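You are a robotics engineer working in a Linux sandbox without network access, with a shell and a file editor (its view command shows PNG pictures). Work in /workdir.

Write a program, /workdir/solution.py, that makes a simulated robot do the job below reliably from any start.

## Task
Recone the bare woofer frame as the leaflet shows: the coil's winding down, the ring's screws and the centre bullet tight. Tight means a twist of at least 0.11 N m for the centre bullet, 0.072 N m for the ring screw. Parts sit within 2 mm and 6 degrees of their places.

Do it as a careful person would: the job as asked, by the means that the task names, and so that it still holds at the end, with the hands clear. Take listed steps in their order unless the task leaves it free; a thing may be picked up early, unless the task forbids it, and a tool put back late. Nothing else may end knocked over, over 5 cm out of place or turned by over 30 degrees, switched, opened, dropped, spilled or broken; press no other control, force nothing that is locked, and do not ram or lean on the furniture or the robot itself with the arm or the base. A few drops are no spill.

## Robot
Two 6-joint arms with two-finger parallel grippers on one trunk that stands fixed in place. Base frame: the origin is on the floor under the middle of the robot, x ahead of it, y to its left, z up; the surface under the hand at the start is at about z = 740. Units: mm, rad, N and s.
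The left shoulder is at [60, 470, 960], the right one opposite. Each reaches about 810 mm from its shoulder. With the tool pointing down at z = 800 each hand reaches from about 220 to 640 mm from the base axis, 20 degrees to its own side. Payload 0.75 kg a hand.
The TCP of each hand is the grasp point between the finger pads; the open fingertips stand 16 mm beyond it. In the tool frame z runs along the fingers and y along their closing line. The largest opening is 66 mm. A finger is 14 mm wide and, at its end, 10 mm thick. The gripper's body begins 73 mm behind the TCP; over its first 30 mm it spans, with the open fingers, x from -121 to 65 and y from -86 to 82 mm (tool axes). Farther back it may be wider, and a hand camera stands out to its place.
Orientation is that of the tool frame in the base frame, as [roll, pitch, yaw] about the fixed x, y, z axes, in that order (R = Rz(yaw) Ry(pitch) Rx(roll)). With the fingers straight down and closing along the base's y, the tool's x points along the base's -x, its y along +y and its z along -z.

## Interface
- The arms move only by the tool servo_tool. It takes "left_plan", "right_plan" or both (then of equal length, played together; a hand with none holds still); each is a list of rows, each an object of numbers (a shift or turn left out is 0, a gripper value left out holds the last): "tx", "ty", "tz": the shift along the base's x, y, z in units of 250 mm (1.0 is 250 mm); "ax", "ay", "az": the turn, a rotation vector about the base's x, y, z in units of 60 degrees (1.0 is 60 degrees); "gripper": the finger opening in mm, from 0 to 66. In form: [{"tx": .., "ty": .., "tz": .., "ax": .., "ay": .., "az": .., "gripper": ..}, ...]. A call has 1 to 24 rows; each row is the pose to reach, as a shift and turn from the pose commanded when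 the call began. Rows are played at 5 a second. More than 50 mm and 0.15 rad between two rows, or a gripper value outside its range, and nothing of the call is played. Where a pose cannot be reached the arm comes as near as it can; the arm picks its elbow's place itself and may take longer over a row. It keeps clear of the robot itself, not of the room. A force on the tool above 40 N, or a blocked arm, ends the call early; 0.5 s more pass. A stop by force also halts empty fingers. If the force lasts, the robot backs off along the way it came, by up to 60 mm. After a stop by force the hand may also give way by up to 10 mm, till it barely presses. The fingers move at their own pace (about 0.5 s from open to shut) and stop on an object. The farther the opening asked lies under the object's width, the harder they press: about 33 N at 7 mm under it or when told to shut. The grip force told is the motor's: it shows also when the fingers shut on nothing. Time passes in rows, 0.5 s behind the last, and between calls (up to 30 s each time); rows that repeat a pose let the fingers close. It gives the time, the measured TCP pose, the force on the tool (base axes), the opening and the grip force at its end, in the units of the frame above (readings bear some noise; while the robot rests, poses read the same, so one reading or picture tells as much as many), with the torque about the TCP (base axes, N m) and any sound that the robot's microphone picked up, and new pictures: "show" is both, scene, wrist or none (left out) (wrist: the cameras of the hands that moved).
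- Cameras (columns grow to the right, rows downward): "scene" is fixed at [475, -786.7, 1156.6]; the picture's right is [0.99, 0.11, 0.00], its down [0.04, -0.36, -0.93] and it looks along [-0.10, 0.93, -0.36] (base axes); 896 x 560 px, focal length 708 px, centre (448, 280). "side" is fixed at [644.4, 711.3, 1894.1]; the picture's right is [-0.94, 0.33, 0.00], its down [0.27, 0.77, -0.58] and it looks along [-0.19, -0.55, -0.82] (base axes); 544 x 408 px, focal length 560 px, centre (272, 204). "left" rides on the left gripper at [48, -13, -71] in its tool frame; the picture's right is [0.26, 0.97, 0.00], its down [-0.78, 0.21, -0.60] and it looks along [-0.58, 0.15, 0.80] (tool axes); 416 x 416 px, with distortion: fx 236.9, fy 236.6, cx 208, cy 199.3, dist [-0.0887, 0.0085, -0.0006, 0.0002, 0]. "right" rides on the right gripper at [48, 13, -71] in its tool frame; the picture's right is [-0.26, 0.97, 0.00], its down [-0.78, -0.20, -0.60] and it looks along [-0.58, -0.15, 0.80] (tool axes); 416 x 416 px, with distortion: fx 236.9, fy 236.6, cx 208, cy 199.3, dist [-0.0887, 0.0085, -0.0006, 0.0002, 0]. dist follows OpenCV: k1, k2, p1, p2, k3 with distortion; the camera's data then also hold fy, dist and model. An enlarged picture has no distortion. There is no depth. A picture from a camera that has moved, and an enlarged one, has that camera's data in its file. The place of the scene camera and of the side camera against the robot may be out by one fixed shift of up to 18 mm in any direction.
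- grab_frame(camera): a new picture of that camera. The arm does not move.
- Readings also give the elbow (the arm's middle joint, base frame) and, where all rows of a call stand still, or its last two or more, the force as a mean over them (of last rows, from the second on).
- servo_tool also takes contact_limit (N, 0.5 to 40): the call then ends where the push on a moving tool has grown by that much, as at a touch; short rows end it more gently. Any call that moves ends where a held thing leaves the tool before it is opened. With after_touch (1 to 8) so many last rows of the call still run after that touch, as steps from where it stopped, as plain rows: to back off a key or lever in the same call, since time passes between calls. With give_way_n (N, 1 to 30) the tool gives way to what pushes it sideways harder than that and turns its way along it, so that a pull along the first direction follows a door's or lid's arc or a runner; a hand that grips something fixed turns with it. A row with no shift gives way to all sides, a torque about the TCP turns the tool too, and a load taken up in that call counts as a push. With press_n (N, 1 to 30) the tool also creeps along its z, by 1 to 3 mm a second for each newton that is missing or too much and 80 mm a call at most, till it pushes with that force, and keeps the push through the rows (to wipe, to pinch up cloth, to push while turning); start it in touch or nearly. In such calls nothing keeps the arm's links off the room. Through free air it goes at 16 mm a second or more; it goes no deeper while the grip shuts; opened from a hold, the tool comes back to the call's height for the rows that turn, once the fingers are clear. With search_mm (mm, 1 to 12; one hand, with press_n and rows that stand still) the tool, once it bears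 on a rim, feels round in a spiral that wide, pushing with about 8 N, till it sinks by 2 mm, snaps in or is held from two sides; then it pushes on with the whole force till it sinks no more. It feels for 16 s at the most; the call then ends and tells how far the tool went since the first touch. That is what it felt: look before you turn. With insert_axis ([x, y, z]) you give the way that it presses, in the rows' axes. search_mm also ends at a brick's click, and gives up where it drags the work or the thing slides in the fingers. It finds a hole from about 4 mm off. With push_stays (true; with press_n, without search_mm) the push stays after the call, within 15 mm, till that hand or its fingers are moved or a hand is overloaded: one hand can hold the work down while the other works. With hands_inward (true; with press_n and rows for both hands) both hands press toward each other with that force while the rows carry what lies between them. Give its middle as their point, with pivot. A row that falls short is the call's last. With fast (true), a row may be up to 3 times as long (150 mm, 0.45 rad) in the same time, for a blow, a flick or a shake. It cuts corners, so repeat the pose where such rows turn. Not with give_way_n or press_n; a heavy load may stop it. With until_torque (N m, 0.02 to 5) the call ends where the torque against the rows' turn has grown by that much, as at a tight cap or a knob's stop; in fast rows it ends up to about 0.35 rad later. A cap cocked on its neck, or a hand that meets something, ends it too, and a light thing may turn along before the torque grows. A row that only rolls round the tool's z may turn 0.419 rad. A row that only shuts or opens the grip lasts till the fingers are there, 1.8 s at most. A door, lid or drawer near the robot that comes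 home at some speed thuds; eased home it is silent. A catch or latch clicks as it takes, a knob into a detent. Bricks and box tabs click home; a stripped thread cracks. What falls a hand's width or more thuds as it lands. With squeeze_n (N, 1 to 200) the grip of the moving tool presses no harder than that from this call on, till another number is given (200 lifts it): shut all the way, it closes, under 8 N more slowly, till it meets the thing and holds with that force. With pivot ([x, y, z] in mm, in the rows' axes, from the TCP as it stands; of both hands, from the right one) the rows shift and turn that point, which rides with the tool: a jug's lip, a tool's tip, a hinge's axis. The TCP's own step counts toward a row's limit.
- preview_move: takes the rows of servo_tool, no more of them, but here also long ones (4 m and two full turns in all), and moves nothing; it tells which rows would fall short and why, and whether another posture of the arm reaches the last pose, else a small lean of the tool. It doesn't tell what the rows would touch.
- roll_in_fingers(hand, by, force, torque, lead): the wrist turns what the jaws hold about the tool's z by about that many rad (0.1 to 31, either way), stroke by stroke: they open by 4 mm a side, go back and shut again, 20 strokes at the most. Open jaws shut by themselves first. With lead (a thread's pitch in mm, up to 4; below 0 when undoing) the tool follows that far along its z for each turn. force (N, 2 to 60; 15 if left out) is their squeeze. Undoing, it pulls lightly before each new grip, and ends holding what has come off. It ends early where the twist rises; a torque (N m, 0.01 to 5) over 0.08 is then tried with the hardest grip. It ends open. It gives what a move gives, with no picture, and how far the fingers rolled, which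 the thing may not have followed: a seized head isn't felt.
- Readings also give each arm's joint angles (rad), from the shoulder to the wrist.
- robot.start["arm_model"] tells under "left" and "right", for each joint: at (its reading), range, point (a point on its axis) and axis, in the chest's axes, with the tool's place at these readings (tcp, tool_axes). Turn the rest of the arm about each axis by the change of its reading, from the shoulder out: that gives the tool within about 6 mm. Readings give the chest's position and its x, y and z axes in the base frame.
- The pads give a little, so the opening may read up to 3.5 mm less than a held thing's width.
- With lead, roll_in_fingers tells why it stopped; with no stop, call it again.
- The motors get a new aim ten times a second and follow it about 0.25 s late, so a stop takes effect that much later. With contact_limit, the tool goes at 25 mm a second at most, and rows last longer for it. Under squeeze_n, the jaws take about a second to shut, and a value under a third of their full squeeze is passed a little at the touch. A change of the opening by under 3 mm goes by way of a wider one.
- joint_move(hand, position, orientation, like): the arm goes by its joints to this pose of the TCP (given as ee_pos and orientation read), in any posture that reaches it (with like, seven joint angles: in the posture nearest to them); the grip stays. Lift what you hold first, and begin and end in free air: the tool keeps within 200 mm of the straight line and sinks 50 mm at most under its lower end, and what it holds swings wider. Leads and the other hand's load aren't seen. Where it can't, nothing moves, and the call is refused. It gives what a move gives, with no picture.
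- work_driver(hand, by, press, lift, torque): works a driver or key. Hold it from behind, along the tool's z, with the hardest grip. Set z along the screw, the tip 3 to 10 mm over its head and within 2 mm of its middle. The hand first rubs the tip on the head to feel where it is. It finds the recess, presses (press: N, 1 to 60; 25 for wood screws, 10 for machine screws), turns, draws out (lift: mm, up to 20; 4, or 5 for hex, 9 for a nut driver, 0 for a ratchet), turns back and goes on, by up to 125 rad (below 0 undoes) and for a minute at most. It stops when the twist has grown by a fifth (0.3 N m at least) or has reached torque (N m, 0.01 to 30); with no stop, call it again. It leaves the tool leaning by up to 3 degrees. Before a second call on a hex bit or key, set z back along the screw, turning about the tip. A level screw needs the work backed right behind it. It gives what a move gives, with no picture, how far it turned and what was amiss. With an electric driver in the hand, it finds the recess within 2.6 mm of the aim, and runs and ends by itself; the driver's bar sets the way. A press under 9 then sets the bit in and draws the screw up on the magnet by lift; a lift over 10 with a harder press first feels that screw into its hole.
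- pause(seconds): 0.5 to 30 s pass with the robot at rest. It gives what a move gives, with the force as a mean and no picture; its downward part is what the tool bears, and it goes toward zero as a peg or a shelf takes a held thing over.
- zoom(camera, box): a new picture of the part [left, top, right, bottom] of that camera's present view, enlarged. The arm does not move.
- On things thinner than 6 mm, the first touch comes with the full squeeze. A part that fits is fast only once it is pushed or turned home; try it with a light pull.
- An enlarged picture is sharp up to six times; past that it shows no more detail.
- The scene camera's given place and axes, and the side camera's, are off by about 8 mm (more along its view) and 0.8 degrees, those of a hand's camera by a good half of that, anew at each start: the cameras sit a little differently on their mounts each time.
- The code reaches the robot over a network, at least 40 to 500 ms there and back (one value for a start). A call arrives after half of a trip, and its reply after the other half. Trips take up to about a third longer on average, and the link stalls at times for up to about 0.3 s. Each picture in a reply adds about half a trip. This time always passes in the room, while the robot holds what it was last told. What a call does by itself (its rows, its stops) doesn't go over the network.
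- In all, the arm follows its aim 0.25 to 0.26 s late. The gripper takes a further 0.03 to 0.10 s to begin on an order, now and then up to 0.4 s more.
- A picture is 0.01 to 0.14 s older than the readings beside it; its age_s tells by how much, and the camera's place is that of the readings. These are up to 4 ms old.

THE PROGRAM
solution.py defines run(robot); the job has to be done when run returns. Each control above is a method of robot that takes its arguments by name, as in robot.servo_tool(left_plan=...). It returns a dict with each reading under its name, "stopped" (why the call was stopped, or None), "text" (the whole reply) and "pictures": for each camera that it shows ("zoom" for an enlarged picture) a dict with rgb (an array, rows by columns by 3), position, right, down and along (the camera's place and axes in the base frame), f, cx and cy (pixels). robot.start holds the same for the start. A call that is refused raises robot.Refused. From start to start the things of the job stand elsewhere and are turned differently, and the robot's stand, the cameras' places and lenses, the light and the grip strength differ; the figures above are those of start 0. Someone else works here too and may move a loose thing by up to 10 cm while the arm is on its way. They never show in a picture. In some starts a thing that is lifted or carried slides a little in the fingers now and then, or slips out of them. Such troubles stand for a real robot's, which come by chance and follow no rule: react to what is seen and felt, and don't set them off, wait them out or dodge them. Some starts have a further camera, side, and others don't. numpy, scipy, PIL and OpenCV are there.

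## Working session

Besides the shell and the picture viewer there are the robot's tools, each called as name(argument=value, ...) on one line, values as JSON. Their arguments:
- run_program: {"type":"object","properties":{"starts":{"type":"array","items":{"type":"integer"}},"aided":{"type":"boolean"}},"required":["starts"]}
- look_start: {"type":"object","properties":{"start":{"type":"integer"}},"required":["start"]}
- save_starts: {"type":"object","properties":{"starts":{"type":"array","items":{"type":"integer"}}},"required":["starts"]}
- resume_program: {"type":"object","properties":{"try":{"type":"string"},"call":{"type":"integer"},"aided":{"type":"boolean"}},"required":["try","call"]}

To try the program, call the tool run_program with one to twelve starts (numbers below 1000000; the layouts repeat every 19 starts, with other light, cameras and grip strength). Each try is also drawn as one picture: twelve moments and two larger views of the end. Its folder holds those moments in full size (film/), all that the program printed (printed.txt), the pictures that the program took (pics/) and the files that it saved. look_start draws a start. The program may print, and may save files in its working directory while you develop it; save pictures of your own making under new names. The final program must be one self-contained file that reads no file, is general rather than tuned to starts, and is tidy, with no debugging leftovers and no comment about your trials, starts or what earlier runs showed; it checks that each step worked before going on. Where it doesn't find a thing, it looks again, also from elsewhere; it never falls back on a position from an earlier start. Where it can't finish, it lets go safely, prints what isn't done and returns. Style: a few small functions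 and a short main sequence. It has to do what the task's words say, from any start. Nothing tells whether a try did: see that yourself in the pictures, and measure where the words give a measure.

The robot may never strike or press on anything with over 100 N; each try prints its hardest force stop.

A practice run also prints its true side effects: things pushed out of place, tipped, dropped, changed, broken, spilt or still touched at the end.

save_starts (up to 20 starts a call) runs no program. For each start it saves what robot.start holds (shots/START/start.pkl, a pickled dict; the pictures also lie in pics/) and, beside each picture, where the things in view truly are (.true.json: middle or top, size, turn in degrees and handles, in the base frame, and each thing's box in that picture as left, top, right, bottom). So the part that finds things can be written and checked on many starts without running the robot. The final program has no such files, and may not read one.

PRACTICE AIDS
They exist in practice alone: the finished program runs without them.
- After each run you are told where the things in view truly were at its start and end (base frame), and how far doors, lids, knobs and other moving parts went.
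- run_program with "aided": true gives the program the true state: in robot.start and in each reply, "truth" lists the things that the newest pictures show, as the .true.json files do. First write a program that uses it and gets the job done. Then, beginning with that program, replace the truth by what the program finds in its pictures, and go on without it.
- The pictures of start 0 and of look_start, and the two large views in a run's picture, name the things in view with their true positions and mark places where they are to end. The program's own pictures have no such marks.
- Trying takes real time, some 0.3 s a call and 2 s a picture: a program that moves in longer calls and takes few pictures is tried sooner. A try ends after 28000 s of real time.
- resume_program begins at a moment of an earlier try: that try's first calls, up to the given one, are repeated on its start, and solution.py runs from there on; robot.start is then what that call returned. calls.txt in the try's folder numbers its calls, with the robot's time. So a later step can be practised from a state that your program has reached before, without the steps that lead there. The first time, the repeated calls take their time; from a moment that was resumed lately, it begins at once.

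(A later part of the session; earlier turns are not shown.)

```bash
cd /workdir; cat src/a_geometry.py src/b_arm.py src/c_parts.py
```

```text
"""Recone the woofer: coil, spider, cone, clamp ring, four screws, centre bullet.

The arms' readings are off by millimetres and degrees, so each arm is first calibrated on the woofer
frame with its hand camera. Parts are located, on the bench and in the fingers, by fitting their outlines.
Lengths are in mm; poses are 4 x 4 matrices in the base frame.
"""
from dataclasses import dataclass
from itertools import combinations

import cv2
import numpy as np
from scipy.optimize import least_squares, linear_sum_assignment
from scipy.spatial.transform import Rotation

BENCH = 740.0
RIM = 805.0
TALLEST = 970.0
UP = np.array([0.0, 0.0, 1.0])
inv, norm = np.linalg.inv, np.linalg.norm


class Trouble(Exception):
    """A step could not be done."""


# ---------------------------------------------------------------- geometry

def turn(vector):
    return cv2.Rodrigues(np.array(vector, float))[0]


def turn_vector(rotation):
    return Rotation.from_matrix(rotation).as_rotvec()


def about_y(angle):
    return turn([0, angle, 0])


def about_z(angle):
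    return turn([0, 0, angle])


def pose(position=(0, 0, 0), rotation=None):
    matrix = np.eye(4)
    matrix[:3, 3] = position
    if rotation is not None:
        matrix[:3, :3] = rotation
    return matrix


def nudged(matrix, step):
    """The pose shifted by step[:3] and turned about its own origin by step[3:], both in the outer axes."""
    return pose(matrix[:3, 3] + step[:3], turn(step[3:]) @ matrix[:3, :3])


def shifted(matrix, shift):
    return pose(matrix[:3, 3] + shift, matrix[:3, :3])


def gap(start, end):
    """The step that nudges one pose onto another."""
    return np.r_[end[:3, 3] - start[:3, 3], turn_vector(end[:3, :3] @ start[:3, :3].T)]


def placed(matrix, points):
    return np.asarray(points, float) @ matrix[:3, :3].T + matrix[:3, 3]


def heading(vector):
    return np.arctan2(vector[1], vector[0])


def level(angle):
    return np.stack([np.cos(angle), np.sin(angle), np.zeros_like(angle)], -1)


def wrapped(angle, period=2 * np.pi):
    return (angle + period / 2) % period - period / 2


def hand_down(yaw, tilt=0.0):
    """Fingers down, leaning by tilt about their closing line so that they point toward yaw."""
    return about_z(yaw) @ about_y(np.pi - tilt)


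# ---------------------------------------------------------------- arms

UPPER_ARM, UPPER_ARM_BEND, FOREARM, HAND = 305.85, 0.196, 300.0, 199.8
REACH = 597.0
JOINT_GIVE = np.array([4.0, 7.5, 5.0, 25.0, 13.0, 0.0]) / 1000  # rad of lag for each N m
LEAD_UP = np.array([1.5, 8.0, 5.0, 2.0, 4.0, 2.0]) / 1000  # lag at which friction lets a joint go
LEAD_DOWN = np.array([1.5, 22.0, 5.0, 2.0, 4.0, 2.0]) / 1000
TIP = np.array([3.3, 0, 16])  # the middle of the fingers' ends
ROW_UNITS = np.repeat([250, np.pi / 3], 3)
DEGREE = np.pi / 180
ERROR_SPREAD = np.r_[np.array([1, 1, 1, 3, 3, 3]) * DEGREE, [4.0] * 3, [0.5 * DEGREE] * 2, [4.0] * 3, [0.5 * DEGREE] * 3]


def forward(q):
    """The tool's pose, seen from the shoulder, at these six joint angles."""
    waist, pitch = about_z(q[0]), q[1] + q[2]
    wrist = waist @ (UPPER_ARM * about_y(q[1] + UPPER_ARM_BEND)[:, 2] + FOREARM * about_y(pitch)[:, 2])
    rotation = waist @ about_y(pitch) @ about_z(q[3]) @ about_y(q[4]) @ about_z(q[5])
    return pose(wrist + HAND * rotation[:, 2], rotation)


def backward(tool):
    """The joint angles, elbow up, for a tool pose seen from the shoulder."""
    wrist = tool[:3, 3] - HAND * tool[:3, 2]
    span = min(norm(wrist), UPPER_ARM + FOREARM - 1e-3)
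    bend = np.arccos((span ** 2 - UPPER_ARM ** 2 - FOREARM ** 2) / (2 * UPPER_ARM * FOREARM))
    upper = np.arctan2(norm(wrist[:2]), wrist[2]) - np.arctan2(FOREARM * np.sin(bend), UPPER_ARM + FOREARM * np.cos(bend))
    rest = (about_z(heading(wrist)) @ about_y(upper + bend)).T @ tool[:3, :3]
    return np.array([heading(wrist), upper - UPPER_ARM_BEND, bend + UPPER_ARM_BEND, heading(rest[:, 2]),
                     np.arccos(np.clip(rest[2, 2], -1, 1)), np.arctan2(rest[2, 1], -rest[2, 0])])


def jacobian(q):
    return np.array([gap(forward(q), forward(q + step)) for step in np.eye(6) * 1e-5]).T / 1e-5


def lead(travel):
    """How far the command must run ahead of joints that are to travel this way."""
    return np.where(travel > 0, LEAD_UP, LEAD_DOWN) * np.clip(travel / 0.004, -1, 1)


def camera_pose(picture):
    axes = np.array([picture["right"], picture["down"], picture["along"]]).T
    return pose(picture["position"], Rotation.from_matrix(axes).as_matrix())


class Arm:
    """One arm. Its poses are true ones: the readings, corrected by the calibrated errors."""

    def __init__(self, robot, name):
        self.robot, self.name = robot, name
        self.side = 1 if name == "left" else -1
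        self.shoulder = np.array(robot.start["arm_model"][name]["point"][1]) + robot.start["chest position"]
        self.error = np.zeros(len(ERROR_SPREAD))
        self.load, self.sightings, self.resting = None, [], False
        self.lens = robot.start["pictures"][name]
        self.note(robot.start)
        self.aim = -UP
        self.mount = inv(shifted(forward(self.q), self.shoulder)) @ camera_pose(self.lens)

    def note(self, reply):
        rotation = Rotation.from_euler("xyz", reply[self.name + "_orientation"]).as_matrix()
        self.q = backward(pose(reply[self.name + "_ee_pos"] - self.shoulder, rotation))
        self.opening = reply[self.name + "_gripper_width"]
        self.reply, self.force = reply, np.array(reply[self.name + "_wrist_force"])
        moment = reply[self.name + "_moment"] - np.cross(HAND * rotation[:, 2], self.force) / 1000
        self.lag = -JOINT_GIVE * (jacobian(self.q).T @ np.r_[self.force / 1000, moment])
        return reply

    def base(self, error):
        return pose(self.shoulder + error[6:9], turn([error[9], error[10], 0]))

    def tool(self, q=None, error=None):
        q, error = self.q if q is None else q, self.error if error is None else error
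        return self.base(error) @ forward(q + error[:6])

    def eye(self, error=None):
        """The hand camera's pose in the tool frame."""
        return nudged(self.mount, (self.error if error is None else error)[11:])

    def joints(self, tool):
        return backward(inv(self.base(self.error)) @ tool) - self.error[:6]

    def span(self, tool):
        """How far the wrist is from the shoulder at this pose."""
        return norm(tool[:3, 3] - HAND * tool[:3, 2] - self.shoulder - self.error[6:9])

    def awkwardness(self, tool):
        """Small where the arm is at ease in this pose, and infinite where it is out of reach."""
        if not 200 < self.span(tool) < REACH:
            return np.inf
        q = self.joints(tool)
        if abs(q[3]) > 1.6 or not 0.3 < q[4] < 2.1 or abs(q[5]) > 2.85:
            return np.inf
        return 0.03 * abs(q[3]) + 0.015 * abs(q[5]) + 0.3 * max(0, (self.span(tool) - 555) / 30) ** 2

    def play(self, steps, gripper=None, **options):
        """Plays rows given as steps, in mm and rad, from the present command."""
        rows = [dict(zip(("tx", "ty", "tz", "ax", "ay", "az"), map(float, step / ROW_UNITS))) for step in steps]
        if gripper is not None:
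            rows = [dict(row, gripper=float(gripper)) for row in rows]
        reply = self.note(self.robot.servo_tool(**{self.name + "_plan": rows}, **options))
        self.aim = forward(self.q)[:3, 2] if reply["stopped"] else turn(steps[-1][3:]) @ self.aim
        if self.load and self.opening < 0.35 * self.load.shape.width:
            lost, self.load = self.load, None
            raise Trouble(f"the {lost.shape.name} slipped out of the fingers")
        return reply

    def take_aim(self):
        """Commands the present pose outright, so that the commanded direction of the fingers is known."""
        self.aim = forward(self.q)[:3, 2]
        self.note(self.robot.joint_move(hand=self.name, position=list(self.reply[self.name + "_ee_pos"]),
                                        orientation=list(self.reply[self.name + "_orientation"]),
                                        like=list(self.reply[self.name + "_joint angles"])))

    def follow(self, path, **options):
        """Plays a path of joint angles, leading each joint so that friction does not bend it."""
        for first in range(0, len(path), 22):
            part, command = [self.q] + path[first:first + 22], forward(self.q + self.lag)
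            steps = [gap(command, forward(b + lead((b - a) * len(path)))) for a, b in zip(part, part[1:])]
            if self.play([steps[0] / 2] + steps + steps[-1:], **options)["stopped"]:
                return False
        return True

    def line(self, goal, pace=25.0, start=None):
        start = self.tool() if start is None else start
        step = gap(start, goal)
        count = int(max(norm(step[:3]) / pace, norm(step[3:]) / 0.09)) + 1
        return [self.joints(nudged(start, step * (i + 1) / count)) for i in range(count)]

    def arc(self, goal, start=None):
        start, end = self.q if start is None else self.joints(start), self.joints(goal)
        poses = [forward(q) for q in np.linspace(start, end, 9)]
        steps = np.array([gap(a, b) for a, b in zip(poses, poses[1:])])
        count = int(8 * max(norm(steps[:, :3], axis=1).max() / 28, norm(steps[:, 3:], axis=1).max() / 0.11)) + 1
        return list(np.linspace(start, end, count + 1)[1:])

    def move(self, goal, pace=25.0, **options):
        return self.follow(self.line(goal, pace), **options)

    def correct(self, goal, sink, gain=0.5, **options):
        """One step toward a pose, going down by sink. The elbow stays and the shoulder never turns back, for their friction."""
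        miss = gap(self.tool(), goal) * [gain, gain, 0, 0.3, 0.3, 0.3] - np.r_[sink * UP, 0, 0, 0]
        for joints in ([0, 1, 3, 4, 5], [0, 3, 4, 5]):
            weights, travel = np.array([1, 1, 0.5, 15, 15, 15]), np.zeros(6)
            effect = jacobian(self.q + self.error[:6])[:, joints]
            travel[joints] = np.linalg.lstsq(effect * weights[:, None], miss * weights, rcond=None)[0]
            if sink > 0 and travel[1] > 0:
                break
        step = jacobian(self.q) @ travel
        return self.play([step / 2, step], **options)

    def glide(self, goal, tolerance=0.5, tries=14):
        """Homes in on a pose from above."""
        for _ in range(tries):
            miss = gap(self.tool(), goal)
            if norm(miss[:2]) < tolerance and miss[2] > -0.6:
                break
            self.correct(goal, -0.5 * miss[2] * (miss[2] < -0.6))
        return gap(self.tool(), goal)

    def relax(self):
        """Stops pushing: the command goes to where the arm is."""
        self.follow([self.q])

    def grip(self, opening, **options):
        return self.play([np.zeros(6)] * 2, gripper=opening, **options)


# ---------------------------------------------------------------- the parts

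# Edge colours are mixes of red, green and blue that rise where an outline is crossed outward.
BRIGHTER = np.array([1, 1, 1]) / 3
GREENER = np.array([-1, 1, 0.0])
BLUER = np.array([-0.5, -0.5, 1])
NEAR, FAR, ALL = 1, -1, 0

# Tones are greenness, blueness and brightness against the bench's: their middles and their spreads.
BARE = (0, 0, 0), (0.07, 0.07, 0.7)
BLACK = (-0.16, 0.07, -0.85), (0.12, 0.12, 0.5)
RED = (-1.07, -0.5, -0.3), (0.35, 0.3, 1)
YELLOW = (-0.38, -0.97, -0.5), (0.2, 0.3, 1)
AMBER = (-0.47, -0.68, -0.5), (0.15, 0.22, 0.8)
WOOD = (-0.39, -0.45, -0.05), (0.12, 0.15, 0.5)
STEEL = (-0.14, 0.05, 0), (0.08, 0.07, 0.7)
PAPER = (-0.17, 0, 0.25), (0.08, 0.1, 0.4)


def silhouette(body, eye, spacing):
    """Points round a convex turned body as seen from eye, and the outward normals of the planes of sight there."""
    rims = np.vstack([radius * level(np.linspace(0, 2 * np.pi, 32, endpoint=False)) + z * UP for radius, z in body])
    axes = np.linalg.svd([rims.mean(axis=0) - eye])[2]
    seen = (rims - eye) @ axes.T
    corners = rims[cv2.convexHull(np.float32(seen[:, 1:] / seen[:, :1]), returnPoints=False)[:, 0]]
    sides = np.roll(corners, -1, axis=0) - corners
    ends = np.cumsum(norm(sides @ axes[1:].T, axis=1))
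    along = np.interp(np.arange(0, ends[-1], spacing), np.r_[0, ends], np.arange(len(ends) + 1))
    which = along.astype(int)
    points = corners[which] + (along - which)[:, None] * sides[which]
    normals = np.cross(points - eye, sides[which])
    return points, normals * np.sign(normals @ (eye - rims.mean(axis=0)))[:, None]


@dataclass(eq=False)
class Shape:
    """A turned part, with its origin under its middle. Heights in the woofer count from the frame's foot."""
    name: str
    radius: float
    height: float
    mark: tuple  # its tone, and the height and the two radii at which that shows from above
    circles: list = ()  # edges: radius, z, side that shows, colour, and a middle if off the axis
    bodies: list = ()  # convex bodies whose silhouettes show, the upper first, each as its corners (radius, z)
    holes: tuple = ()  # how many there are on the hole circle, their height and the colour that stands out there
    stands: float = 0  # how high over the bench it waits
    leans: float = 0  # and how far from level
    grip_height: float = 0  # where the fingers end on it
    width: float = 0  # how wide it is there
    entry: float = 0  # the height of its bottom where it first meets the woofer
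    seat: float = 0  # where it comes to rest
    home: float = 0  # and, if it has a thread, where it is tight
    turn_height: float = 0  # where in the woofer the fingers end while they turn it
    torque: float = 0  # the twist to give it

    def hull(self):
        rim = self.radius * level(np.linspace(0, 2 * np.pi, 16, endpoint=False))
        return np.vstack([rim, rim + self.height * UP])

    def outline(self, eye):
        """Points on the edges seen from eye, the outward normals of the planes of sight there, and their colours."""
        points, normals, colours = [np.zeros((0, 3))], [np.zeros((0, 3))], []
        for radius, z, side, colour, *middle in self.circles:
            outward = level(np.linspace(0, 2 * np.pi, int(16 + 2 * radius), endpoint=False))
            spots = radius * outward + z * UP + sum(middle)
            across = np.cross(np.cross(UP, outward), eye - spots) * np.sign(eye[2] - z)
            seen = side * np.sum(outward * (eye - spots), axis=1) * (eye[2] - z) >= 0
            points += [spots[seen]]
            normals += [across[seen]]
            colours += [colour] * seen.sum()
        for body in self.bodies:
            spots, across = silhouette(body, eye, self.radius / 8)
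            seen = ((spots - eye) @ normals[-1].T > 0).any(axis=1) | (body is self.bodies[0])
            points += [spots[seen]]
            normals += [across[seen]]
            colours += [GREENER] * seen.sum()
        return np.vstack(points), np.vstack(normals), np.array(colours)


HOLE_CIRCLE = 68.0
HOLES = HOLE_CIRCLE * level(np.pi / 4 * np.arange(8))
INSERTS = HOLES[::2]
FRAME = Shape("frame", 75, 72, (BLACK, 65, 63, 74),
              [(74.7, 65, FAR, BRIGHTER), (74.7, 54, NEAR, BRIGHTER)]
              + [(4.66, 65, ALL, -BRIGHTER, spot) for spot in INSERTS] + [(3.26, 65, ALL, BRIGHTER, spot) for spot in INSERTS],
              holes=(4, 65, -BLUER))
COIL = Shape("coil", 14.5, 40, (AMBER, 39, 11, 15),
             [(12.4, 40, ALL, BRIGHTER)], [[(14.3, 0.5), (14.3, 40)]],
             grip_height=27, width=28.6, entry=26, seat=12)
SPIDER = Shape("spider", 29, 8, (YELLOW, 4, 16, 28),
               [(28.6, 2, FAR, BLUER), (28.7, 0.3, NEAR, BLUER), (18.5, 8, ALL, -BRIGHTER), (15, 8, ALL, BRIGHTER)],
               stands=10, grip_height=3.3, width=37, entry=52, seat=34)
CONE = Shape("cone", 61.5, 28, (BLACK, 20, 28, 60),
             [(61.2, 22, FAR, BRIGHTER), (61.2, 19.5, NEAR, BRIGHTER), (21, 28, ALL, -BRIGHTER), (18.5, 28, ALL, BRIGHTER)],
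             stands=4, leans=0.2, grip_height=17, width=42, entry=52, seat=42)
RING = Shape("ring", 75, 8, (RED, 6, 60, 74),
             [(74.8, 7.6, FAR, GREENER), (74.8, 0, NEAR, GREENER), (58.6, 7.6, NEAR, -GREENER), (58.6, 0, FAR, -GREENER)]
             + [(3.3, 7.6, NEAR, BRIGHTER, spot) for spot in HOLES],
             holes=(8, 7.6, -BRIGHTER), grip_height=2.5, width=16.2, entry=72, seat=65)
RINGED_FRAME = Shape("frame", 75, 78, (RED, 72, 60, 74), [(radius, z + 65, *rest) for radius, z, *rest in RING.circles],
                     holes=(8, 72.6, GREENER))
SCREW = Shape("screw", 4.4, 18, (STEEL, 15, 0, 4.5), bodies=[[(2.3, 0), (2.3, 14)], [(4.3, 14), (4.3, 17), (3.3, 18)]],
              grip_height=13, width=8.6, entry=73, seat=64, home=59, turn_height=73.4, torque=0.1)
BULLET = Shape("bullet", 11.5, 74, (STEEL, 64, 0, 10), bodies=[[(11.5, 0), (11.5, 59), (10, 65), (6.2, 70.5), (2, 74)]],
               grip_height=48, width=23, entry=52, seat=33, home=26, turn_height=77, torque=0.15)


class Part:
    """A thing of the job, where it was last seen."""

    def __init__(self, shape, at):
        self.shape, self.at = shape, at

    def middle(self):
        return placed(self.at, self.shape.height / 2 * UP)

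    def hull(self):
        return placed(self.at, self.shape.hull())

    def post(self):
        """The upright cylinder (x, y, radius, top) that holds it."""
        return (*self.middle()[:2], norm((self.hull() - self.middle())[:, :2], axis=1).max(), self.hull()[:, 2].max())

    def like_poses(self):
        """Its pose, turned about its axis in the ways that make no difference."""
        count = self.shape.holes[0] if self.shape.holes else 36 if self.at[2, 2] > 0.9 else 2
        return [self.at @ pose(rotation=about_z(2 * np.pi * i / count)) for i in range(count)]
```

```bash
cd /workdir; cat src/d_vision.py src/e_finding.py src/f_planning.py
```

```text
# ---------------------------------------------------------------- seeing

FINGER = np.array([[-2.3, 0, 16.3], [8.8, 0, 16.3], [8.8, 2, 16.3], [-25, 5, -60], [-25, 60, -60], [20, 7.5, -42], [20, 30, -42]])


def finger_points(opening, side):
    return (FINGER + [0, opening / 2, 0]) * [1, side, 1]


def lens_pixel(arm, point):
    """Where a point shows in the hand camera's own, distorted picture, and how far ahead of it the point lies."""
    seen = placed(inv(arm.tool() @ arm.eye()), point)
    flat = seen[:2] / seen[2]
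    square, (k1, k2) = flat @ flat, arm.lens["dist"][:2]
    return flat * (1 + k1 * square + k2 * square ** 2) * arm.lens["f"] + [arm.lens["cx"], arm.lens["cy"]], seen[2]


class View:
    """An enlarged picture from a hand camera, in log colours, with the fingers blanked out."""

    def __init__(self, arm, box):
        picture = arm.robot.zoom(camera=arm.name, box=[float(edge) for edge in box])["pictures"]["zoom"]
        self.arm, self.f, self.middle = arm, picture["f"], np.array([picture["cx"], picture["cy"]]) - 0.5
        self.q = backward(shifted(camera_pose(picture) @ inv(arm.mount), -arm.shoulder))
        self.rgb = picture["rgb"]
        self.colours = np.log(cv2.GaussianBlur(picture["rgb"].astype(np.float32), (0, 0), 0.7) + 10)
        green = self.colours[(abs(self.colours @ GREENER - 0.2) < 0.14) & (self.colours @ BLUER > -0.2)]
        self.bench = np.median(green, axis=0) if len(green) else np.full(3, np.nan)
        for side in (-1, 1):
            self.blank(placed(arm.tool(self.q), finger_points(arm.opening, side)))

    def blank(self, points):
        cv2.fillConvexPoly(self.colours, cv2.convexHull(self.pixels(points).round().astype(np.int32)), (np.nan,) * 3)

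    def camera(self, error=None):
        return self.arm.tool(self.q, error) @ self.arm.eye(error)

    def pixels(self, points, camera=None):
        seen = placed(inv(self.camera() if camera is None else camera), points)
        return seen[..., :2] / np.maximum(seen[..., 2:], 1) * self.f + self.middle

    def shows(self, part):
        pixels = self.pixels(part.hull())
        return (pixels.max(axis=0) > 0).all() and (pixels.min(axis=0) < len(self.rgb)).all()

    def sample(self, pixels):
        x, y = pixels.astype(np.float32).transpose(2, 0, 1)
        return cv2.remap(self.colours, x, y, cv2.INTER_LINEAR, borderValue=(np.nan,) * 3)


def look(arm, point, radius):
    """A view of a ball of this radius round a point, from where the hand is."""
    size = len(arm.lens["rgb"])
    pixel, depth = lens_pixel(arm, point)
    half = np.clip(radius * arm.lens["f"] / depth, size / 12, size / 2)
    pixel = np.clip(pixel, half, size - half)
    return View(arm, np.r_[pixel - half, pixel + half])


def eyed(arm, part, margin=6):
    return look(arm, part.middle(), np.hypot(part.shape.radius, part.shape.height / 2) + margin)


def agreed(rises, normals):
    """Where, on its line across the outline, each edge lies at the one shift of the picture that suits most of them."""
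    middle = (rises.shape[1] - 1) / 2
    shifts = np.mgrid[-middle:middle:41j, -middle:middle:41j].reshape(2, -1)
    places = np.rint(middle + normals @ shifts[:, norm(shifts, axis=0) <= middle]).astype(int)
    votes = np.take_along_axis(np.minimum(rises, 0.3), places, axis=1).sum(axis=0)
    return places[:, votes.argmax()]


class Edges:
    """The edges found in a view within reach (mm) of a shape's expected outline. On steel, any change of colour counts."""

    def __init__(self, view, shape, at, reach):
        self.view, self.camera = view, view.camera()
        camera = inv(at) @ self.camera
        points, normals, colours = shape.outline(camera[:3, 3])
        normals = (normals @ camera[:3, :3])[:, :2]
        normals /= norm(normals, axis=1, keepdims=True)
        self.pixel = max(np.median(placed(inv(camera), points)[:, 2]), 20) / view.f
        self.blur = max(1.0, 0.15 / self.pixel)
        count = int(max(reach / self.pixel / self.blur, 1.5) * 2) + 2
        steps = np.arange(-count, count + 1) * self.blur / 2
        expected = view.pixels(placed(at, points))
        shades = np.exp(view.sample(expected[:, None] + steps[:, None] * normals[:, None]))
        shades /= np.nansum(shades, axis=1, keepdims=True) / np.maximum(np.isfinite(shades).sum(axis=1, keepdims=True), 1)
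        visible = np.isfinite(shades[:, count - 3:count + 4]).all(axis=(1, 2))
        changes = np.nan_to_num(shades[:, 3:] + shades[:, 2:-1] - shades[:, 1:-2] - shades[:, :-3])
        rises = likely = np.einsum("nsc,nc->ns", changes, colours)
        if shape.mark[0] is STEEL:
            rises = 3 * norm(changes, axis=2)
            likely = rises * (abs(np.arange(rises.shape[1]) - agreed(rises, normals)[:, None]) < 4)
        best = 1 + likely[:, 1:-1].argmax(axis=1)
        before, peak, after = (rises[np.arange(len(best)), best + i] for i in (-1, 0, 1))
        offsets = steps[best] + self.blur * (0.75 + (before - after) / np.minimum(before - 2 * peak + after, -1e-6) / 4)
        good = visible & (peak > 0.12) & (peak >= before) & (peak >= after)
        self.points, self.normals, self.visible = points[good], normals[good], visible.sum()
        self.found = (expected + offsets[:, None] * normals)[good]

    def misses(self, at, error=None):
        pixels = self.view.pixels(placed(at, self.points), self.camera if error is None else self.view.camera(error))
        return np.sum((pixels - self.found) * self.normals, axis=1) / self.blur


def tamed(misses, scale):
    """Residuals in which strays count for little."""
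    return np.sign(misses) * np.sqrt(np.log1p((misses / scale) ** 2))


def refit(part, views, spread, reaches=(4, 2, 1, 0.5), least=0.4):
    """Moves a part, free by spread in its own axes, to suit the views; returns the share of its outline found, or 0."""
    spread, free = np.diag(spread) if np.ndim(spread) == 1 else spread, np.zeros(len(spread))

    def at(free):
        return part.at @ nudged(np.eye(4), free @ spread)

    def misses(free):
        tried = at(free)
        return np.concatenate([free] + [tamed(e.misses(tried), max(0.5, reach / e.pixel / e.blur / 4)) for e in edges])

    views = [view for view in views if view.shows(part)]
    for reach in reaches:
        edges = [Edges(view, part.shape, at(free), reach) for view in views]
        free = least_squares(misses, free, max_nfev=8, ftol=1e-3).x
    share = sum(np.sum(abs(e.misses(at(free))) < 1) for e in edges) / max(sum(e.visible for e in edges), 30)
    if share < least:
        return 0.0
    part.at = at(free)
    return share


# ---------------------------------------------------------------- finding

CELL = 1.5
PLAN = np.stack(np.meshgrid(np.arange(200, 700, CELL), np.arange(-560, 500, CELL), [0.0], indexing="ij"), -1)[:, :, 0]


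def known_mean(layers):
    count = np.isfinite(layers).sum(axis=0)
    return np.where(count, np.nansum(layers, axis=0) / np.maximum(count, 1), np.nan)


def tone_plan(views, tone, height):
    """How well a plan of the bench, drawn at this height over it, shows a tone in the mean of the views."""
    plans = []
    for view in views:
        tones = (view.colours - view.bench) @ np.array([GREENER, BLUER, BRIGHTER]).T
        likeness = np.exp(-np.sum(((tones - tone[0]) / tone[1]) ** 2, axis=2)).astype(np.float32)
        axes = np.array([[0, CELL, 0], [CELL, 0, 0], PLAN[0, 0] + (BENCH + height) * UP - view.camera()[:3, 3]]).T
        lens = np.array([[view.f, 0, view.middle[0]], [0, view.f, view.middle[1]], [0, 0, 1]])
        plans.append(cv2.warpPerspective(likeness, lens @ view.camera()[:3, :3].T @ axes, PLAN.shape[1::-1],
                                         flags=cv2.INTER_LINEAR | cv2.WARP_INVERSE_MAP, borderValue=np.nan))
    return known_mean(plans)


def ring_mean(plan, inner, outer):
    """The mean of a plan on a ring round each point, where enough of it is seen."""
    line = np.arange(-int(outer / CELL), int(outer / CELL) + 1) * CELL
    radii = np.hypot(line[:, None], line[None])
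    kernel = ((radii >= inner) & (radii <= outer)).astype(np.float32)
    seen, total = (cv2.filter2D(layer.astype(np.float32), -1, kernel, borderType=cv2.BORDER_CONSTANT)
                   for layer in (np.isfinite(plan), np.nan_to_num(plan)))
    return np.where(seen > 0.35 * kernel.sum(), total / np.maximum(seen, 1), np.nan)


def spots(views, shape, height):
    """Places on the bare bench where the shape's mark shows at this height, the likeliest first."""
    tone, _, inner, outer = shape.mark
    plan = tone_plan(views, tone, height)
    score = ring_mean(plan, inner, outer) - 1.5 * np.nan_to_num(ring_mean(plan, outer + 4, outer + 10))
    score = np.nan_to_num(score) * (ring_mean(tone_plan(views, BARE, height), outer + 4, outer + 25) > 0.25)
    while score.max() > (0.17 if tone is STEEL else 0.08):
        spot = PLAN.reshape(-1, 3)[score.argmax()]
        yield spot
        score[norm(PLAN - spot, axis=2) < outer + 10] = 0


def hole_angle(part, views):
    """How far the part's holes are turned from where its pose has them."""
    count, z, colour = part.shape.holes
    angles = np.radians(np.arange(360))
    points = placed(part.at, (HOLE_CIRCLE + np.arange(-4, 5))[:, None, None] * level(angles) + z * UP)
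    shades = np.vstack([view.sample(view.pixels(points)) @ colour for view in views])
    folded = np.nan_to_num(known_mean((shades - np.nanmedian(shades)).reshape(-1, 360 // count)))
    return wrapped(angles[np.argmax(sum(np.roll(folded, shift) for shift in range(-3, 4)))], 2 * np.pi / count)


def settle(part, views, loose=0.0):
    """Fits a part that is only roughly placed; loose frees its height and tilt. Returns the share of its outline found."""
    leans = part.shape.leans + loose
    spread = [4, 4, 30 * leans, leans, leans, 0]
    refit(part, views, spread, (10, 6, 4, 2), least=0.1)
    if part.shape.holes:
        part.at, spread[5] = part.at @ pose(rotation=about_z(hole_angle(part, views))), 0.03
    return refit(part, views, spread, (3, 2, 1, 0.5))


def find(shape, views, count=1, yaw=0.0, loose=0.0):
    """Up to count parts of this shape. Those of steel are too faint to fit from afar."""
    parts = []
    for spot, _ in zip(spots(views, shape, shape.stands + shape.mark[1]), range(count + 3)):
        part = Part(shape, pose(spot + (BENCH + shape.stands) * UP, about_z(yaw)))
        if len(parts) < count and (shape.mark[0] is STEEL or settle(part, views, loose)):
            parts.append(part)
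    return parts


def find_drivers(views):
    """The screwdrivers and the wooden block they stand in, as upright cylinders."""
    wood = np.nan_to_num(tone_plan(views, WOOD, 58))
    score = cv2.blur(wood, (131, 53)) - cv2.blur(wood, (161, 83))
    row, column = np.unravel_index(score.argmax(), score.shape)
    if score.max() < 0.1:
        return []
    across = np.pad(wood[row:row + 50, max(column - 60, 0):column + 60].mean(axis=1), (0, 3))
    x, y, _ = PLAN[row, column] + [CELL * np.argmax(across[:-3] - across[3:]) - 42, 0, 0]
    return [(x, y + 44, 32, 967), (x, y - 43, 20, 938)] + [(x, y + along, 38, 798) for along in np.linspace(-70, 70, 5)]


def find_leaflet(views):
    """The foot of the leaning leaflet, as x over y."""
    paper = cv2.blur(np.nan_to_num(tone_plan(views, PAPER, 0)), (25, 5)) * (PLAN[..., 0] > 570) > 0.45
    foot = np.where(paper.any(axis=0), PLAN[paper.argmax(axis=0), 0, 0], 900.0)
    return PLAN[0, :, 1], cv2.erode(foot[None], np.ones((1, 33), np.uint8))[0]


# ---------------------------------------------------------------- keeping clear

def box_points(low, high, spacing=20):
    """Points on the faces of a box."""
    axes = [np.linspace(a, b, int((b - a) / spacing) + 2) for a, b in zip(low, high)]
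    points = np.stack(np.meshgrid(*axes), -1).reshape(-1, 3)
    return points[((points == low) | (points == high)).any(axis=1)]


HAND_BODY = np.vstack([box_points(*box) for box in (
    ((-47, -86, -108), (37, 86, -73)), ((35, -28, -95), (65, 28, -66)),
    ((-132, -30, -165), (-40, 30, -95)), ((-35, -30, -225), (30, 30, -108)))])
FINGER_BODY = np.vstack([np.linspace([x0, y0, 16], [x1, y1, -52], 9) for x0, x1 in ((-2, -30), (9, 40)) for y0, y1 in ((0, 0), (5, 28))])


def hand_points(arm, tool, opening):
    """Points on the fingers, the hand, what it holds and the forearm's underside."""
    q, finger = arm.joints(tool), FINGER_BODY + [0, opening / 2, 0]
    elbow = arm.shoulder + about_z(q[0]) @ (UPPER_ARM * about_y(q[1] + UPPER_ARM_BEND)[:, 2])
    forearm = np.linspace(placed(tool, [0, 0, -HAND]), elbow, 12)[:, None] + 25 * np.vstack([level(q[0] + np.array([-1.57, 1.57])), -UP])
    load = [arm.load.hull()] if arm.load else []
    return np.vstack([placed(tool, np.vstack([finger, finger * [1, -1, 1], HAND_BODY, *load])), forearm.reshape(-1, 3)])


class Room:
    """The arms and what stands before them: the woofer, loose parts, fixtures as upright cylinders and the leaflet."""

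    def __init__(self, robot):
        self.arms = [Arm(robot, "left"), Arm(robot, "right")]
        self.woofer, self.parts = None, []
        self.wanted = [COIL, SPIDER, CONE, RING, SCREW, SCREW, SCREW, SCREW, BULLET]
        self.fixtures, self.leaflet = [(0, 0, 2000, TALLEST)], ([0], [900])

    def other(self, arm):
        return self.arms[arm is self.arms[0]]

    def posts(self, skip=()):
        return np.array(self.fixtures + [part.post() for part in self.parts + [self.woofer] if part and part not in skip])

    def crowding(self, points, posts, margin=20.0):
        """0 where the points keep the margin from the posts, the robot's stand and the leaflet; 1 or more where they touch."""
        (x, y, z), posts = points.T, posts.T[:, :, None]
        gaps = np.vstack([np.maximum(np.hypot(x - posts[0], y - posts[1]) - posts[2], z - posts[3]),
                          np.maximum(x - 225, z - 850),
                          np.maximum(0.87 * (np.interp(y, *self.leaflet) + 0.55 * (z - BENCH) - x), z - 1010)])
        return np.sum(np.maximum(1 - gaps.min(axis=1) / margin, 0) ** 3)


def lifted(arm, tool, height):
    """The pose raised to this height, and drawn toward the shoulder as far as the reach needs."""
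    tool = shifted(tool, max(0, height - tool[2, 3]) * UP)
    wrist = placed(tool, [0, 0, -HAND]) - arm.shoulder
    return shifted(tool, -level(heading(wrist)) * max(0, norm(wrist[:2]) - np.sqrt((REACH - 18) ** 2 - wrist[2] ** 2)))


def route(arm, room, goal):
    """The legs that lead up, across and down to a pose, no higher than is needed to keep clear."""
    routes, start, posts = [], arm.tool(), room.posts()
    for height in (830, 870, 910, 960, 1010, 1060, 1110):
        first, second = lifted(arm, start, height), lifted(arm, goal, height)
        legs = [arm.line(first), arm.arc(second, first), arm.line(goal, start=second)]
        crowding = [room.crowding(hand_points(arm, arm.tool(q), arm.opening), posts, 35) for leg in legs for q in leg]
        routes.append((max(crowding) + height / 5000, legs))
        if max(crowding) <= max(crowding[0], crowding[-1]):
            break
    return min(routes, key=lambda option: option[0])[1]


def go(arm, room, goal):
    for _ in range(3):
        if all(abs(leg[-1] - arm.q).max() < 0.02 or arm.follow(leg) for leg in route(arm, room, goal)):
            return
    raise Trouble(f"the {arm.name} arm was stopped on its way: {arm.reply['stopped']}")


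def aimed(arm, target, rotation, distance):
    """The tool pose of this rotation whose camera sees target at this distance, just past the fingertips."""
    eye = arm.eye()
    sight = eye[:3, 3] + distance * (eye[:3, 2] + 0.1 * eye[:3, 1])
    return pose(target - rotation @ sight, rotation)


def rest(arm, room):
    """Takes an arm out of the way, to where its camera watches the middle of the bench."""
    if not arm.resting:
        go(arm, room, aimed(arm, np.array([370, 0, RIM]), hand_down(-1.44 * arm.side, 0.28), 577))
        arm.grip(66)
        arm.resting = True


def travel(arm, room, goal):
    rest(room.other(arm), room)
    arm.resting = False
    go(arm, room, goal)


# ---------------------------------------------------------------- choosing grips

def standoff(tool):
    """Where the hand waits and looks before it goes in."""
    return shifted(tool @ pose([0, 0, -50]), 15 * UP)


def easiest(arm, room, part, grip, posts):
    """Of the part's like poses, the one that suits a grip best, with its cost: 1 or more where the hand touches something."""
    best = np.inf, part.at
    for cost, at in sorted(((arm.awkwardness(at @ grip), at) for at in part.like_poses()), key=lambda option: option[0]):
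        tool = at @ grip
        if cost < best[0] and arm.span(standoff(tool)) < REACH:
            passing = [tool] + [lifted(arm, standoff(tool), height) for height in (0, 900, 960, 1020)]
            cost += room.crowding(np.vstack([hand_points(arm, there, part.shape.width + 14) for there in passing]), posts)
            best = min(best, (cost, at), key=lambda option: option[0])
    return best


def grips(shape):
    """Tool poses in the part's frame that hold it, each with its tilt."""
    for tilt in np.radians([0, 8, 16, 24, 32, 40, 50, 60, -15, -30]):
        for side in (-1, 1) if shape is RING else (0,):
            rotation = hand_down(0, tilt)
            spot = np.array([0, side * 66.7, shape.grip_height + 2.5 * abs(np.sin(tilt))])
            yield tilt, pose(rotation=about_z(np.pi / 8)) @ pose(spot - rotation @ TIP, rotation)


def plan(room, parts, places):
    """Pairs the parts with the places. Of the easiest pair, returns the arm, the part, the grip and the place's number."""
    shape, ways = parts[0].shape, [(arm, *grip) for arm in room.arms for grip in grips(parts[0].shape)]
    picks = [[easiest(arm, room, part, grip, room.posts([part])) for arm, _, grip in ways] for part in parts]
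    posts = room.posts(parts + [room.woofer])
    sets = [[easiest(arm, room, Part(shape, room.woofer.at @ place), grip, posts)[0] for arm, _, grip in ways] for place in places]
    costs = np.array([[cost for cost, _ in row] for row in picks])[:, None] + sets + [0.4 * abs(tilt) for _, tilt, _ in ways]
    pairs = zip(*linear_sum_assignment(np.minimum(costs.min(axis=2), 10)))
    row, column = min(pairs, key=lambda pair: costs[pair].min())
    way = costs[row, column].argmin()
    if costs[row, column, way] > 2:
        raise Trouble(f"no arm can take the {shape.name} to its place")
    parts[row].at = picks[row][way][1]
    return ways[way][0], parts[row], ways[way][2], column
```

```bash
cd /workdir; cat src/g_calibrate.py src/h_survey.py src/i_handling.py src/z_main.py
```

```text
# ---------------------------------------------------------------- calibration

def viewpoints(arm, room, count, distances):
    """Clear poses that look at the woofer and differ as much as they can in the arm's joint angles."""
    chance, options, posts = np.random.default_rng(0), [], room.posts()
    target = placed(room.woofer.at, 65 * UP)
    for _ in range(4000):
        yaw, lean = heading(target - arm.shoulder) + chance.uniform(-2.6, 2.6), chance.uniform(-0.65, 0.65, 2)
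        tool = aimed(arm, target, turn([*lean, 0]) @ hand_down(yaw), chance.uniform(*distances))
        if (tool @ arm.eye())[2, 2] < -0.62 and tool[0, 3] > 200 and arm.awkwardness(tool) < 0.3:
            options += [tool] * bool(room.crowding(hand_points(arm, tool, 66), posts, 25) == 0)
        if len(options) > 120:
            break
    angles, chosen = np.array([arm.joints(tool) for tool in options]).reshape(-1, 6) * [2, 2, 2, 1, 1.5, 1], [0]
    while len(chosen) < min(count, len(options)):
        chosen.append(np.argmax(norm(angles[:, None] - angles[chosen], axis=2).min(axis=1)))
    return [options[i] for i in sorted(chosen, key=lambda i: angles[i, 5])] if options else []


def adjust(room, scales):
    """Sets the arms' errors so that all their sightings show one level frame, and puts the woofer there."""
    def unpack(free):
        return free[:-3].reshape(2, -1) * ERROR_SPREAD, nudged(room.woofer.at, np.r_[free[-3:-1] * 30, 0, 0, 0, free[-1] * 0.2])

    def misses(free, scale):
        errors, at = unpack(free)
        return np.concatenate([free] + [tamed(edges.misses(at, error), scale)
                                        for arm, error in zip(room.arms, errors) for edges in arm.sightings])

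    free = np.r_[np.ravel([arm.error / ERROR_SPREAD for arm in room.arms]), 0, 0, 0]
    for scale in scales:
        free = least_squares(misses, free, args=(scale,), max_nfev=4).x
    errors, room.woofer.at = unpack(free)
    for arm, error in zip(room.arms, errors):
        arm.error = error


def sight(arm, room):
    """Adds a sighting of the bare frame from where the hand is."""
    frame, known = Part(FRAME, room.woofer.at), len(arm.sightings) > 1
    view = look(arm, placed(frame.at, 60 * UP), 95 if known else 150)
    if not known or settle(frame, [view], 0.05) < 0.7:
        frame, = find(FRAME, [view], yaw=heading(frame.at[:3, 0]), loose=0.1) or [frame]
    if refit(frame, [view], [1, 1, 2, 0.02, 0.02, 0.02], (1, 0.5), least=0.6):
        arm.sightings.append(Edges(view, FRAME, frame.at, 0.5))
        if norm(gap(frame.at, room.woofer.at)[:2]) > 4:
            adjust(room, (20, 2))


def calibrate(room, count, distances):
    """Shows the frame to each hand's camera from many postures and from its rest, and fits the arms' errors to that."""
    for arm in room.arms:
        for tool in viewpoints(arm, room, count, distances):
            travel(arm, room, tool)
            sight(arm, room)
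        rest(arm, room)
        sight(arm, room)
    adjust(room, (20, 2, 0.7))
    for arm in room.arms:
        agreeing = [np.median(abs(edges.misses(room.woofer.at, arm.error))) < 1 for edges in arm.sightings]
        if sum(agreeing) < max(5, 0.75 * len(agreeing)):
            raise Trouble(f"the {arm.name} camera's views of the frame do not agree")


# ---------------------------------------------------------------- surveying

def overview(room, x, y, box):
    """A view straight down from high over this spot, by the nearer hand."""
    arm = room.arms[y < 0]
    camera = pose([x, y, 1150], about_y(-0.08) @ [[0, -1, 0], [-1, 0, 0], [0, 0, -1]])
    travel(arm, room, camera @ inv(arm.eye()))
    return View(arm, box)


def find_frame(room):
    for y in (85, -85, 260, -260):
        for frame in find(FRAME, [overview(room, 280, y, (30, 0, 386, 356))], loose=0.1):
            return Part(FRAME, pose([*frame.at[:2, 3], BENCH], about_z(heading(frame.at[:3, 0]))))
    raise Trouble("the woofer frame is not to be seen")


def survey(room):
    """Finds the fixtures and the parts still wanted, from more places if some do not show at first."""
    room.parts, views = [], []
    for x, shift in ((280, 0), (360, 60), (320, -60)):
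        views += [overview(room, x, y + shift, (92, 0, 324, 232)) for y in (-85, -220, -360, 350, 220, 85)]
        room.fixtures, room.leaflet = find_drivers(views), find_leaflet(views)
        for shape in (CONE, SPIDER, COIL, RING, BULLET, SCREW):
            for view in views:
                for part in [room.woofer] + [part for part in room.parts if part.shape is not RING]:
                    view.blank(part.hull())
            missing = room.wanted.count(shape) - sum(part.shape is shape for part in room.parts)
            room.parts += find(shape, views, missing) if missing else []
        if len(room.parts) == len(room.wanted):
            break


def prepare(room):
    """Calibrates the arms from high up, where nothing is in the way, then surveys the bench and calibrates low down."""
    for arm in room.arms:
        arm.sightings = []
    room.fixtures, room.woofer = [(0, 0, 2000, TALLEST)], find_frame(room)
    calibrate(room, 6, (250, 420))
    survey(room)
    calibrate(room, 5, (125, 210))


def watch_woofer(arm, room):
    """Follows the woofer: with the resting hand's camera if it has moved far, and finely with the working hand's."""
    woofer, watcher = room.woofer, room.other(arm)
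    seen = Part(woofer.shape, woofer.at)
    if settle(seen, [eyed(watcher, seen, 20)]) < 0.5:
        seen, = find(woofer.shape, [eyed(watcher, woofer, 120)], yaw=heading(woofer.at[:3, 0])) or [woofer]
    if norm(gap(woofer.at, seen.at)[:2]) > 2.5:
        woofer.at = seen.at
    view = eyed(arm, woofer)
    if arm.load:
        view.blank(placed(arm.tool(), arm.load.hull()))
    refit(woofer, [view], [2, 2, 0, 0, 0, 0.02])


# ---------------------------------------------------------------- handling

HOPS = [(0, 0), (1.3, 0), (-1.3, 0), (0, 1.3), (0, -1.3), (1.7, 1.7), (-1.7, -1.7), (1.7, -1.7), (-1.7, 1.7)]


def weigh_grip(arm):
    """Measures how the held part sits in the fingers."""
    held = Part(arm.load.shape, arm.tool() @ arm.load.at)
    turns = {RING: [0.03, 0.06, 0.03], SCREW: [0, 0, 0]}.get(held.shape, [0.01, 0.06, 0])
    refit(held, [eyed(arm, held)], np.diag([2, 0.6, 1.5, *turns]) @ np.kron(np.eye(2), arm.load.at[:3, :3]))
    arm.load.at = inv(arm.tool()) @ held.at


def pick(arm, room, part, grip):
    shape = part.shape
    spread = np.array([3, 3, 0.5 + 10 * shape.leans, shape.leans / 5, shape.leans / 5, 0.03 * bool(shape.holes)])
    arm.grip(shape.width + 14)
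    travel(arm, room, standoff(part.at @ grip))
    views = [eyed(arm, part, 10)]
    if not refit(part, views, spread, (6, 4, 2, 1, 0.5)):
        raise Trouble(f"the {shape.name} is not where it was")
    arm.move(shifted(part.at @ grip, 16 * UP), pace=15)
    if not refit(part, [eyed(arm, part)], spread / 2, least=0.3):
        raise Trouble(f"the {shape.name} is no longer under the hand")
    arm.glide(part.at @ grip, 1.2)
    arm.grip(0, squeeze_n=20)
    arm.grip(0)
    if abs(arm.opening - shape.width + 1) > 3:
        raise Trouble(f"the fingers missed the {shape.name}")
    room.parts.remove(part)
    held = inv(arm.tool()) @ part.at
    arm.load = Part(shape, shifted(held, [0, -placed(held @ grip, TIP)[1], 0]))
    arm.move(shifted(arm.tool(), 30 * UP), pace=10)
    weigh_grip(arm)


def lower(arm, goal):
    """Lowers the hand toward a pose, and a little past it, till something bears it; returns how high over the pose it is."""
    heights = [gap(goal, arm.tool())[2]]
    friction = 2900 / norm(placed(goal, [0, 0, -HAND])[:2] - arm.shoulder[:2])
    while heights[-1] > -3 and len(heights) < 30:
        arm.correct(goal, 2.5, gain=0.3)
        heights.append(gap(goal, arm.tool())[2])
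        if len(heights) > 2 and heights[-3] - heights[-1] < 1.5 and arm.force[2] > friction + 3:
            break
    return heights[-1]


def insert(arm, room, place):
    """Sets the held part on its seat in the woofer, feeling round for the way in if it catches."""
    shape, woofer = arm.load.shape, room.woofer
    place = inv(woofer.at) @ easiest(arm, room, Part(shape, woofer.at @ place), inv(arm.load.at), room.posts([woofer]))[1]

    def over(height, hop=(0, 0)):
        return shifted(woofer.at @ place, [*hop, height - shape.seat]) @ inv(arm.load.at)

    travel(arm, room, lifted(arm, over(100), 0))
    watch_woofer(arm, room)
    arm.move(lifted(arm, over(100), 0))
    for hop in HOPS:
        arm.move(over(shape.entry + 14, hop), pace=15)
        weigh_grip(arm)
        arm.glide(over(shape.entry + 2, hop), 0.4)
        if lower(arm, over(shape.seat, hop)) < 2.5:
            return
        arm.move(shifted(arm.tool(), (shape.entry - shape.seat + 4) * UP), pace=10)
        watch_woofer(arm, room)
    raise Trouble(f"the {shape.name} does not go down to its seat")


def let_go(arm):
    arm.load = None
    arm.relax()
    arm.grip(min(arm.opening + 12, 66))
    arm.move(standoff(arm.tool()), pace=12)


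def put_back(arm, room, part):
    """Sets the held part down where it was picked up."""
    travel(arm, room, shifted(part.at, 25 * UP) @ inv(arm.load.at))
    lower(arm, part.at @ inv(arm.load.at))
    room.parts.append(part)


def check_seated(arm, room, shape, place):
    """Looks whether a part that was let go sits in its place."""
    if shape is RING:
        room.woofer.shape = RINGED_FRAME
    refit(room.woofer, [eyed(arm, room.woofer)], [2, 2, 0, 0, 0, 0.02])
    part = Part(shape, room.woofer.at @ place)
    seen = refit(part, [eyed(viewer, part) for viewer in room.arms], [2, 2, 3, 0.04, 0.04, 0.02 * (shape is RING)], least=0.3)
    miss = gap(room.woofer.at @ place, part.at)
    if not seen or norm(miss[:2]) > 2 or abs(miss[2]) > 2 or norm(miss[3:]) > 6 * DEGREE:
        raise Trouble(f"the {shape.name} does not sit in its place")


def fit_part(room, shape, places):
    """Brings a part of this shape to one of the places in the woofer, and returns which."""
    parts = [part for part in room.parts if part.shape is shape]
    if not parts:
        raise Trouble(f"the {shape.name} is not to be seen")
    arm, part, grip, which = plan(room, parts, places)
    try:
        pick(arm, room, part, grip)
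        insert(arm, room, places[which])
    except Trouble:
        if arm.load:
            put_back(arm, room, part)
        raise
    finally:
        let_go(arm)
    if not shape.torque:
        check_seated(arm, room, shape, places[which])
    room.wanted.remove(shape)
    return which


# ---------------------------------------------------------------- tightening

ROLLS = np.arange(-2.7, 2.71, 0.3)


def stances(room, shape, place):
    """Ways to turn a part: their cost, the arm, the tool's pose in the woofer at the start of a stroke, and the stroke's angle."""
    spot, posts = np.r_[place[:2, 3], shape.turn_height], room.posts([room.woofer])
    for arm in room.arms:
        for tilt in np.radians([0, 3, 6, 9, 12, 16]):
            rotation = hand_down(heading(placed(room.woofer.at, spot) - arm.shoulder), tilt)
            tool = pose(placed(room.woofer.at, spot) - rotation @ [0, 0, 16 + 6 * tilt], rotation)
            if arm.awkwardness(tool) < np.inf:
                rolled = [tool @ pose(rotation=about_z(angle)) for angle in ROLLS]
                clear = [room.crowding(hand_points(arm, there, shape.width + 10), posts) < 0.2 for there in rolled]
                for first, last in combinations(range(len(ROLLS)), 2):
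                    sweep, aside = ROLLS[last] - ROLLS[first], abs(ROLLS[last] + ROLLS[first])
                    if sweep < 3.7 and all(clear[first:last + 1]):
                        yield arm.awkwardness(tool) + 3 * tilt + 1 / sweep + aside / 100, arm, inv(room.woofer.at) @ rolled[first], sweep


def roll(arm, angle, opening, **options):
    """Opens or shuts the fingers and turns the hand about them; returns how far it turned."""
    count, start = int(abs(angle) / 0.4) + 1, arm.q[5]
    steps = [np.r_[0, 0, 0, arm.aim * angle * i / count] for i in range(count + 1)]
    arm.play(steps[:1] + steps, gripper=opening, **options)
    return arm.q[5] - start


def take_stance(room, shape, place):
    """Brings the open fingers down round a threaded part; returns the arm and the angle of its strokes."""
    _, arm, tool, sweep = min(stances(room, shape, place), key=lambda option: option[0], default=[None] * 4)
    if not arm:
        raise Trouble(f"no arm can turn the {shape.name}")
    arm.grip(shape.width + 10)
    travel(arm, room, lifted(arm, shifted(room.woofer.at @ tool, 45 * UP), 0))
    watch_woofer(arm, room)
    arm.move(shifted(room.woofer.at @ tool, (shape.seat + shape.height - shape.turn_height + 8) * UP), pace=15)
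    arm.take_aim()
    arm.glide(room.woofer.at @ tool, 0.7)
    return arm, sweep


def tighten(room, shape, place):
    """Turns a part down its thread, stroke by stroke, till it twice holds against the twist asked for."""
    arm, sweep = take_stance(room, shape, place)
    start, held = arm.q[5], 0
    try:
        for _ in range(int(70 / sweep)):
            arm.grip(0, squeeze_n=200)
            if abs(arm.opening - shape.width + 1) > 3:
                raise Trouble(f"the fingers missed the {shape.name}")
            turned = roll(arm, start + sweep - arm.q[5], 0, until_torque=shape.torque)
            held = held + 1 if arm.reply["stopped"] and turned < 0.6 else 0
            if held == 2:
                return
            roll(arm, start - arm.q[5], shape.width + 10)
        raise Trouble(f"the {shape.name} does not get tight")
    finally:
        let_go(arm)


# ---------------------------------------------------------------- the job

def persist(room, step, *arguments):
    """Tries a step a few times, looking over the bench afresh after each trouble."""
    for _ in range(3):
        try:
            return step(room, *arguments)
        except Trouble as trouble:
            print(f"Trying again: {trouble}.")
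            if step is not prepare:
                survey(room)
    return step(room, *arguments)


def mount(room, shape, spots=((0, 0, 0),)):
    places = [pose(spot + shape.seat * UP) for spot in spots]
    while places:
        place = places.pop(persist(room, fit_part, shape, places))
        if shape.torque:
            persist(room, tighten, shape, place)


def run(robot):
    room, left = Room(robot), [COIL, SPIDER, CONE, RING, SCREW, BULLET]
    try:
        persist(room, prepare)
        while left:
            mount(room, left[0], INSERTS if left[0] is SCREW else np.zeros((1, 3)))
            left.pop(0)
    except (Trouble, robot.Refused) as trouble:
        print(f"Stopped: {trouble}. Not done: {', '.join(shape.name for shape in left)}.")
    for arm in room.arms:
        rest(arm, room)
```

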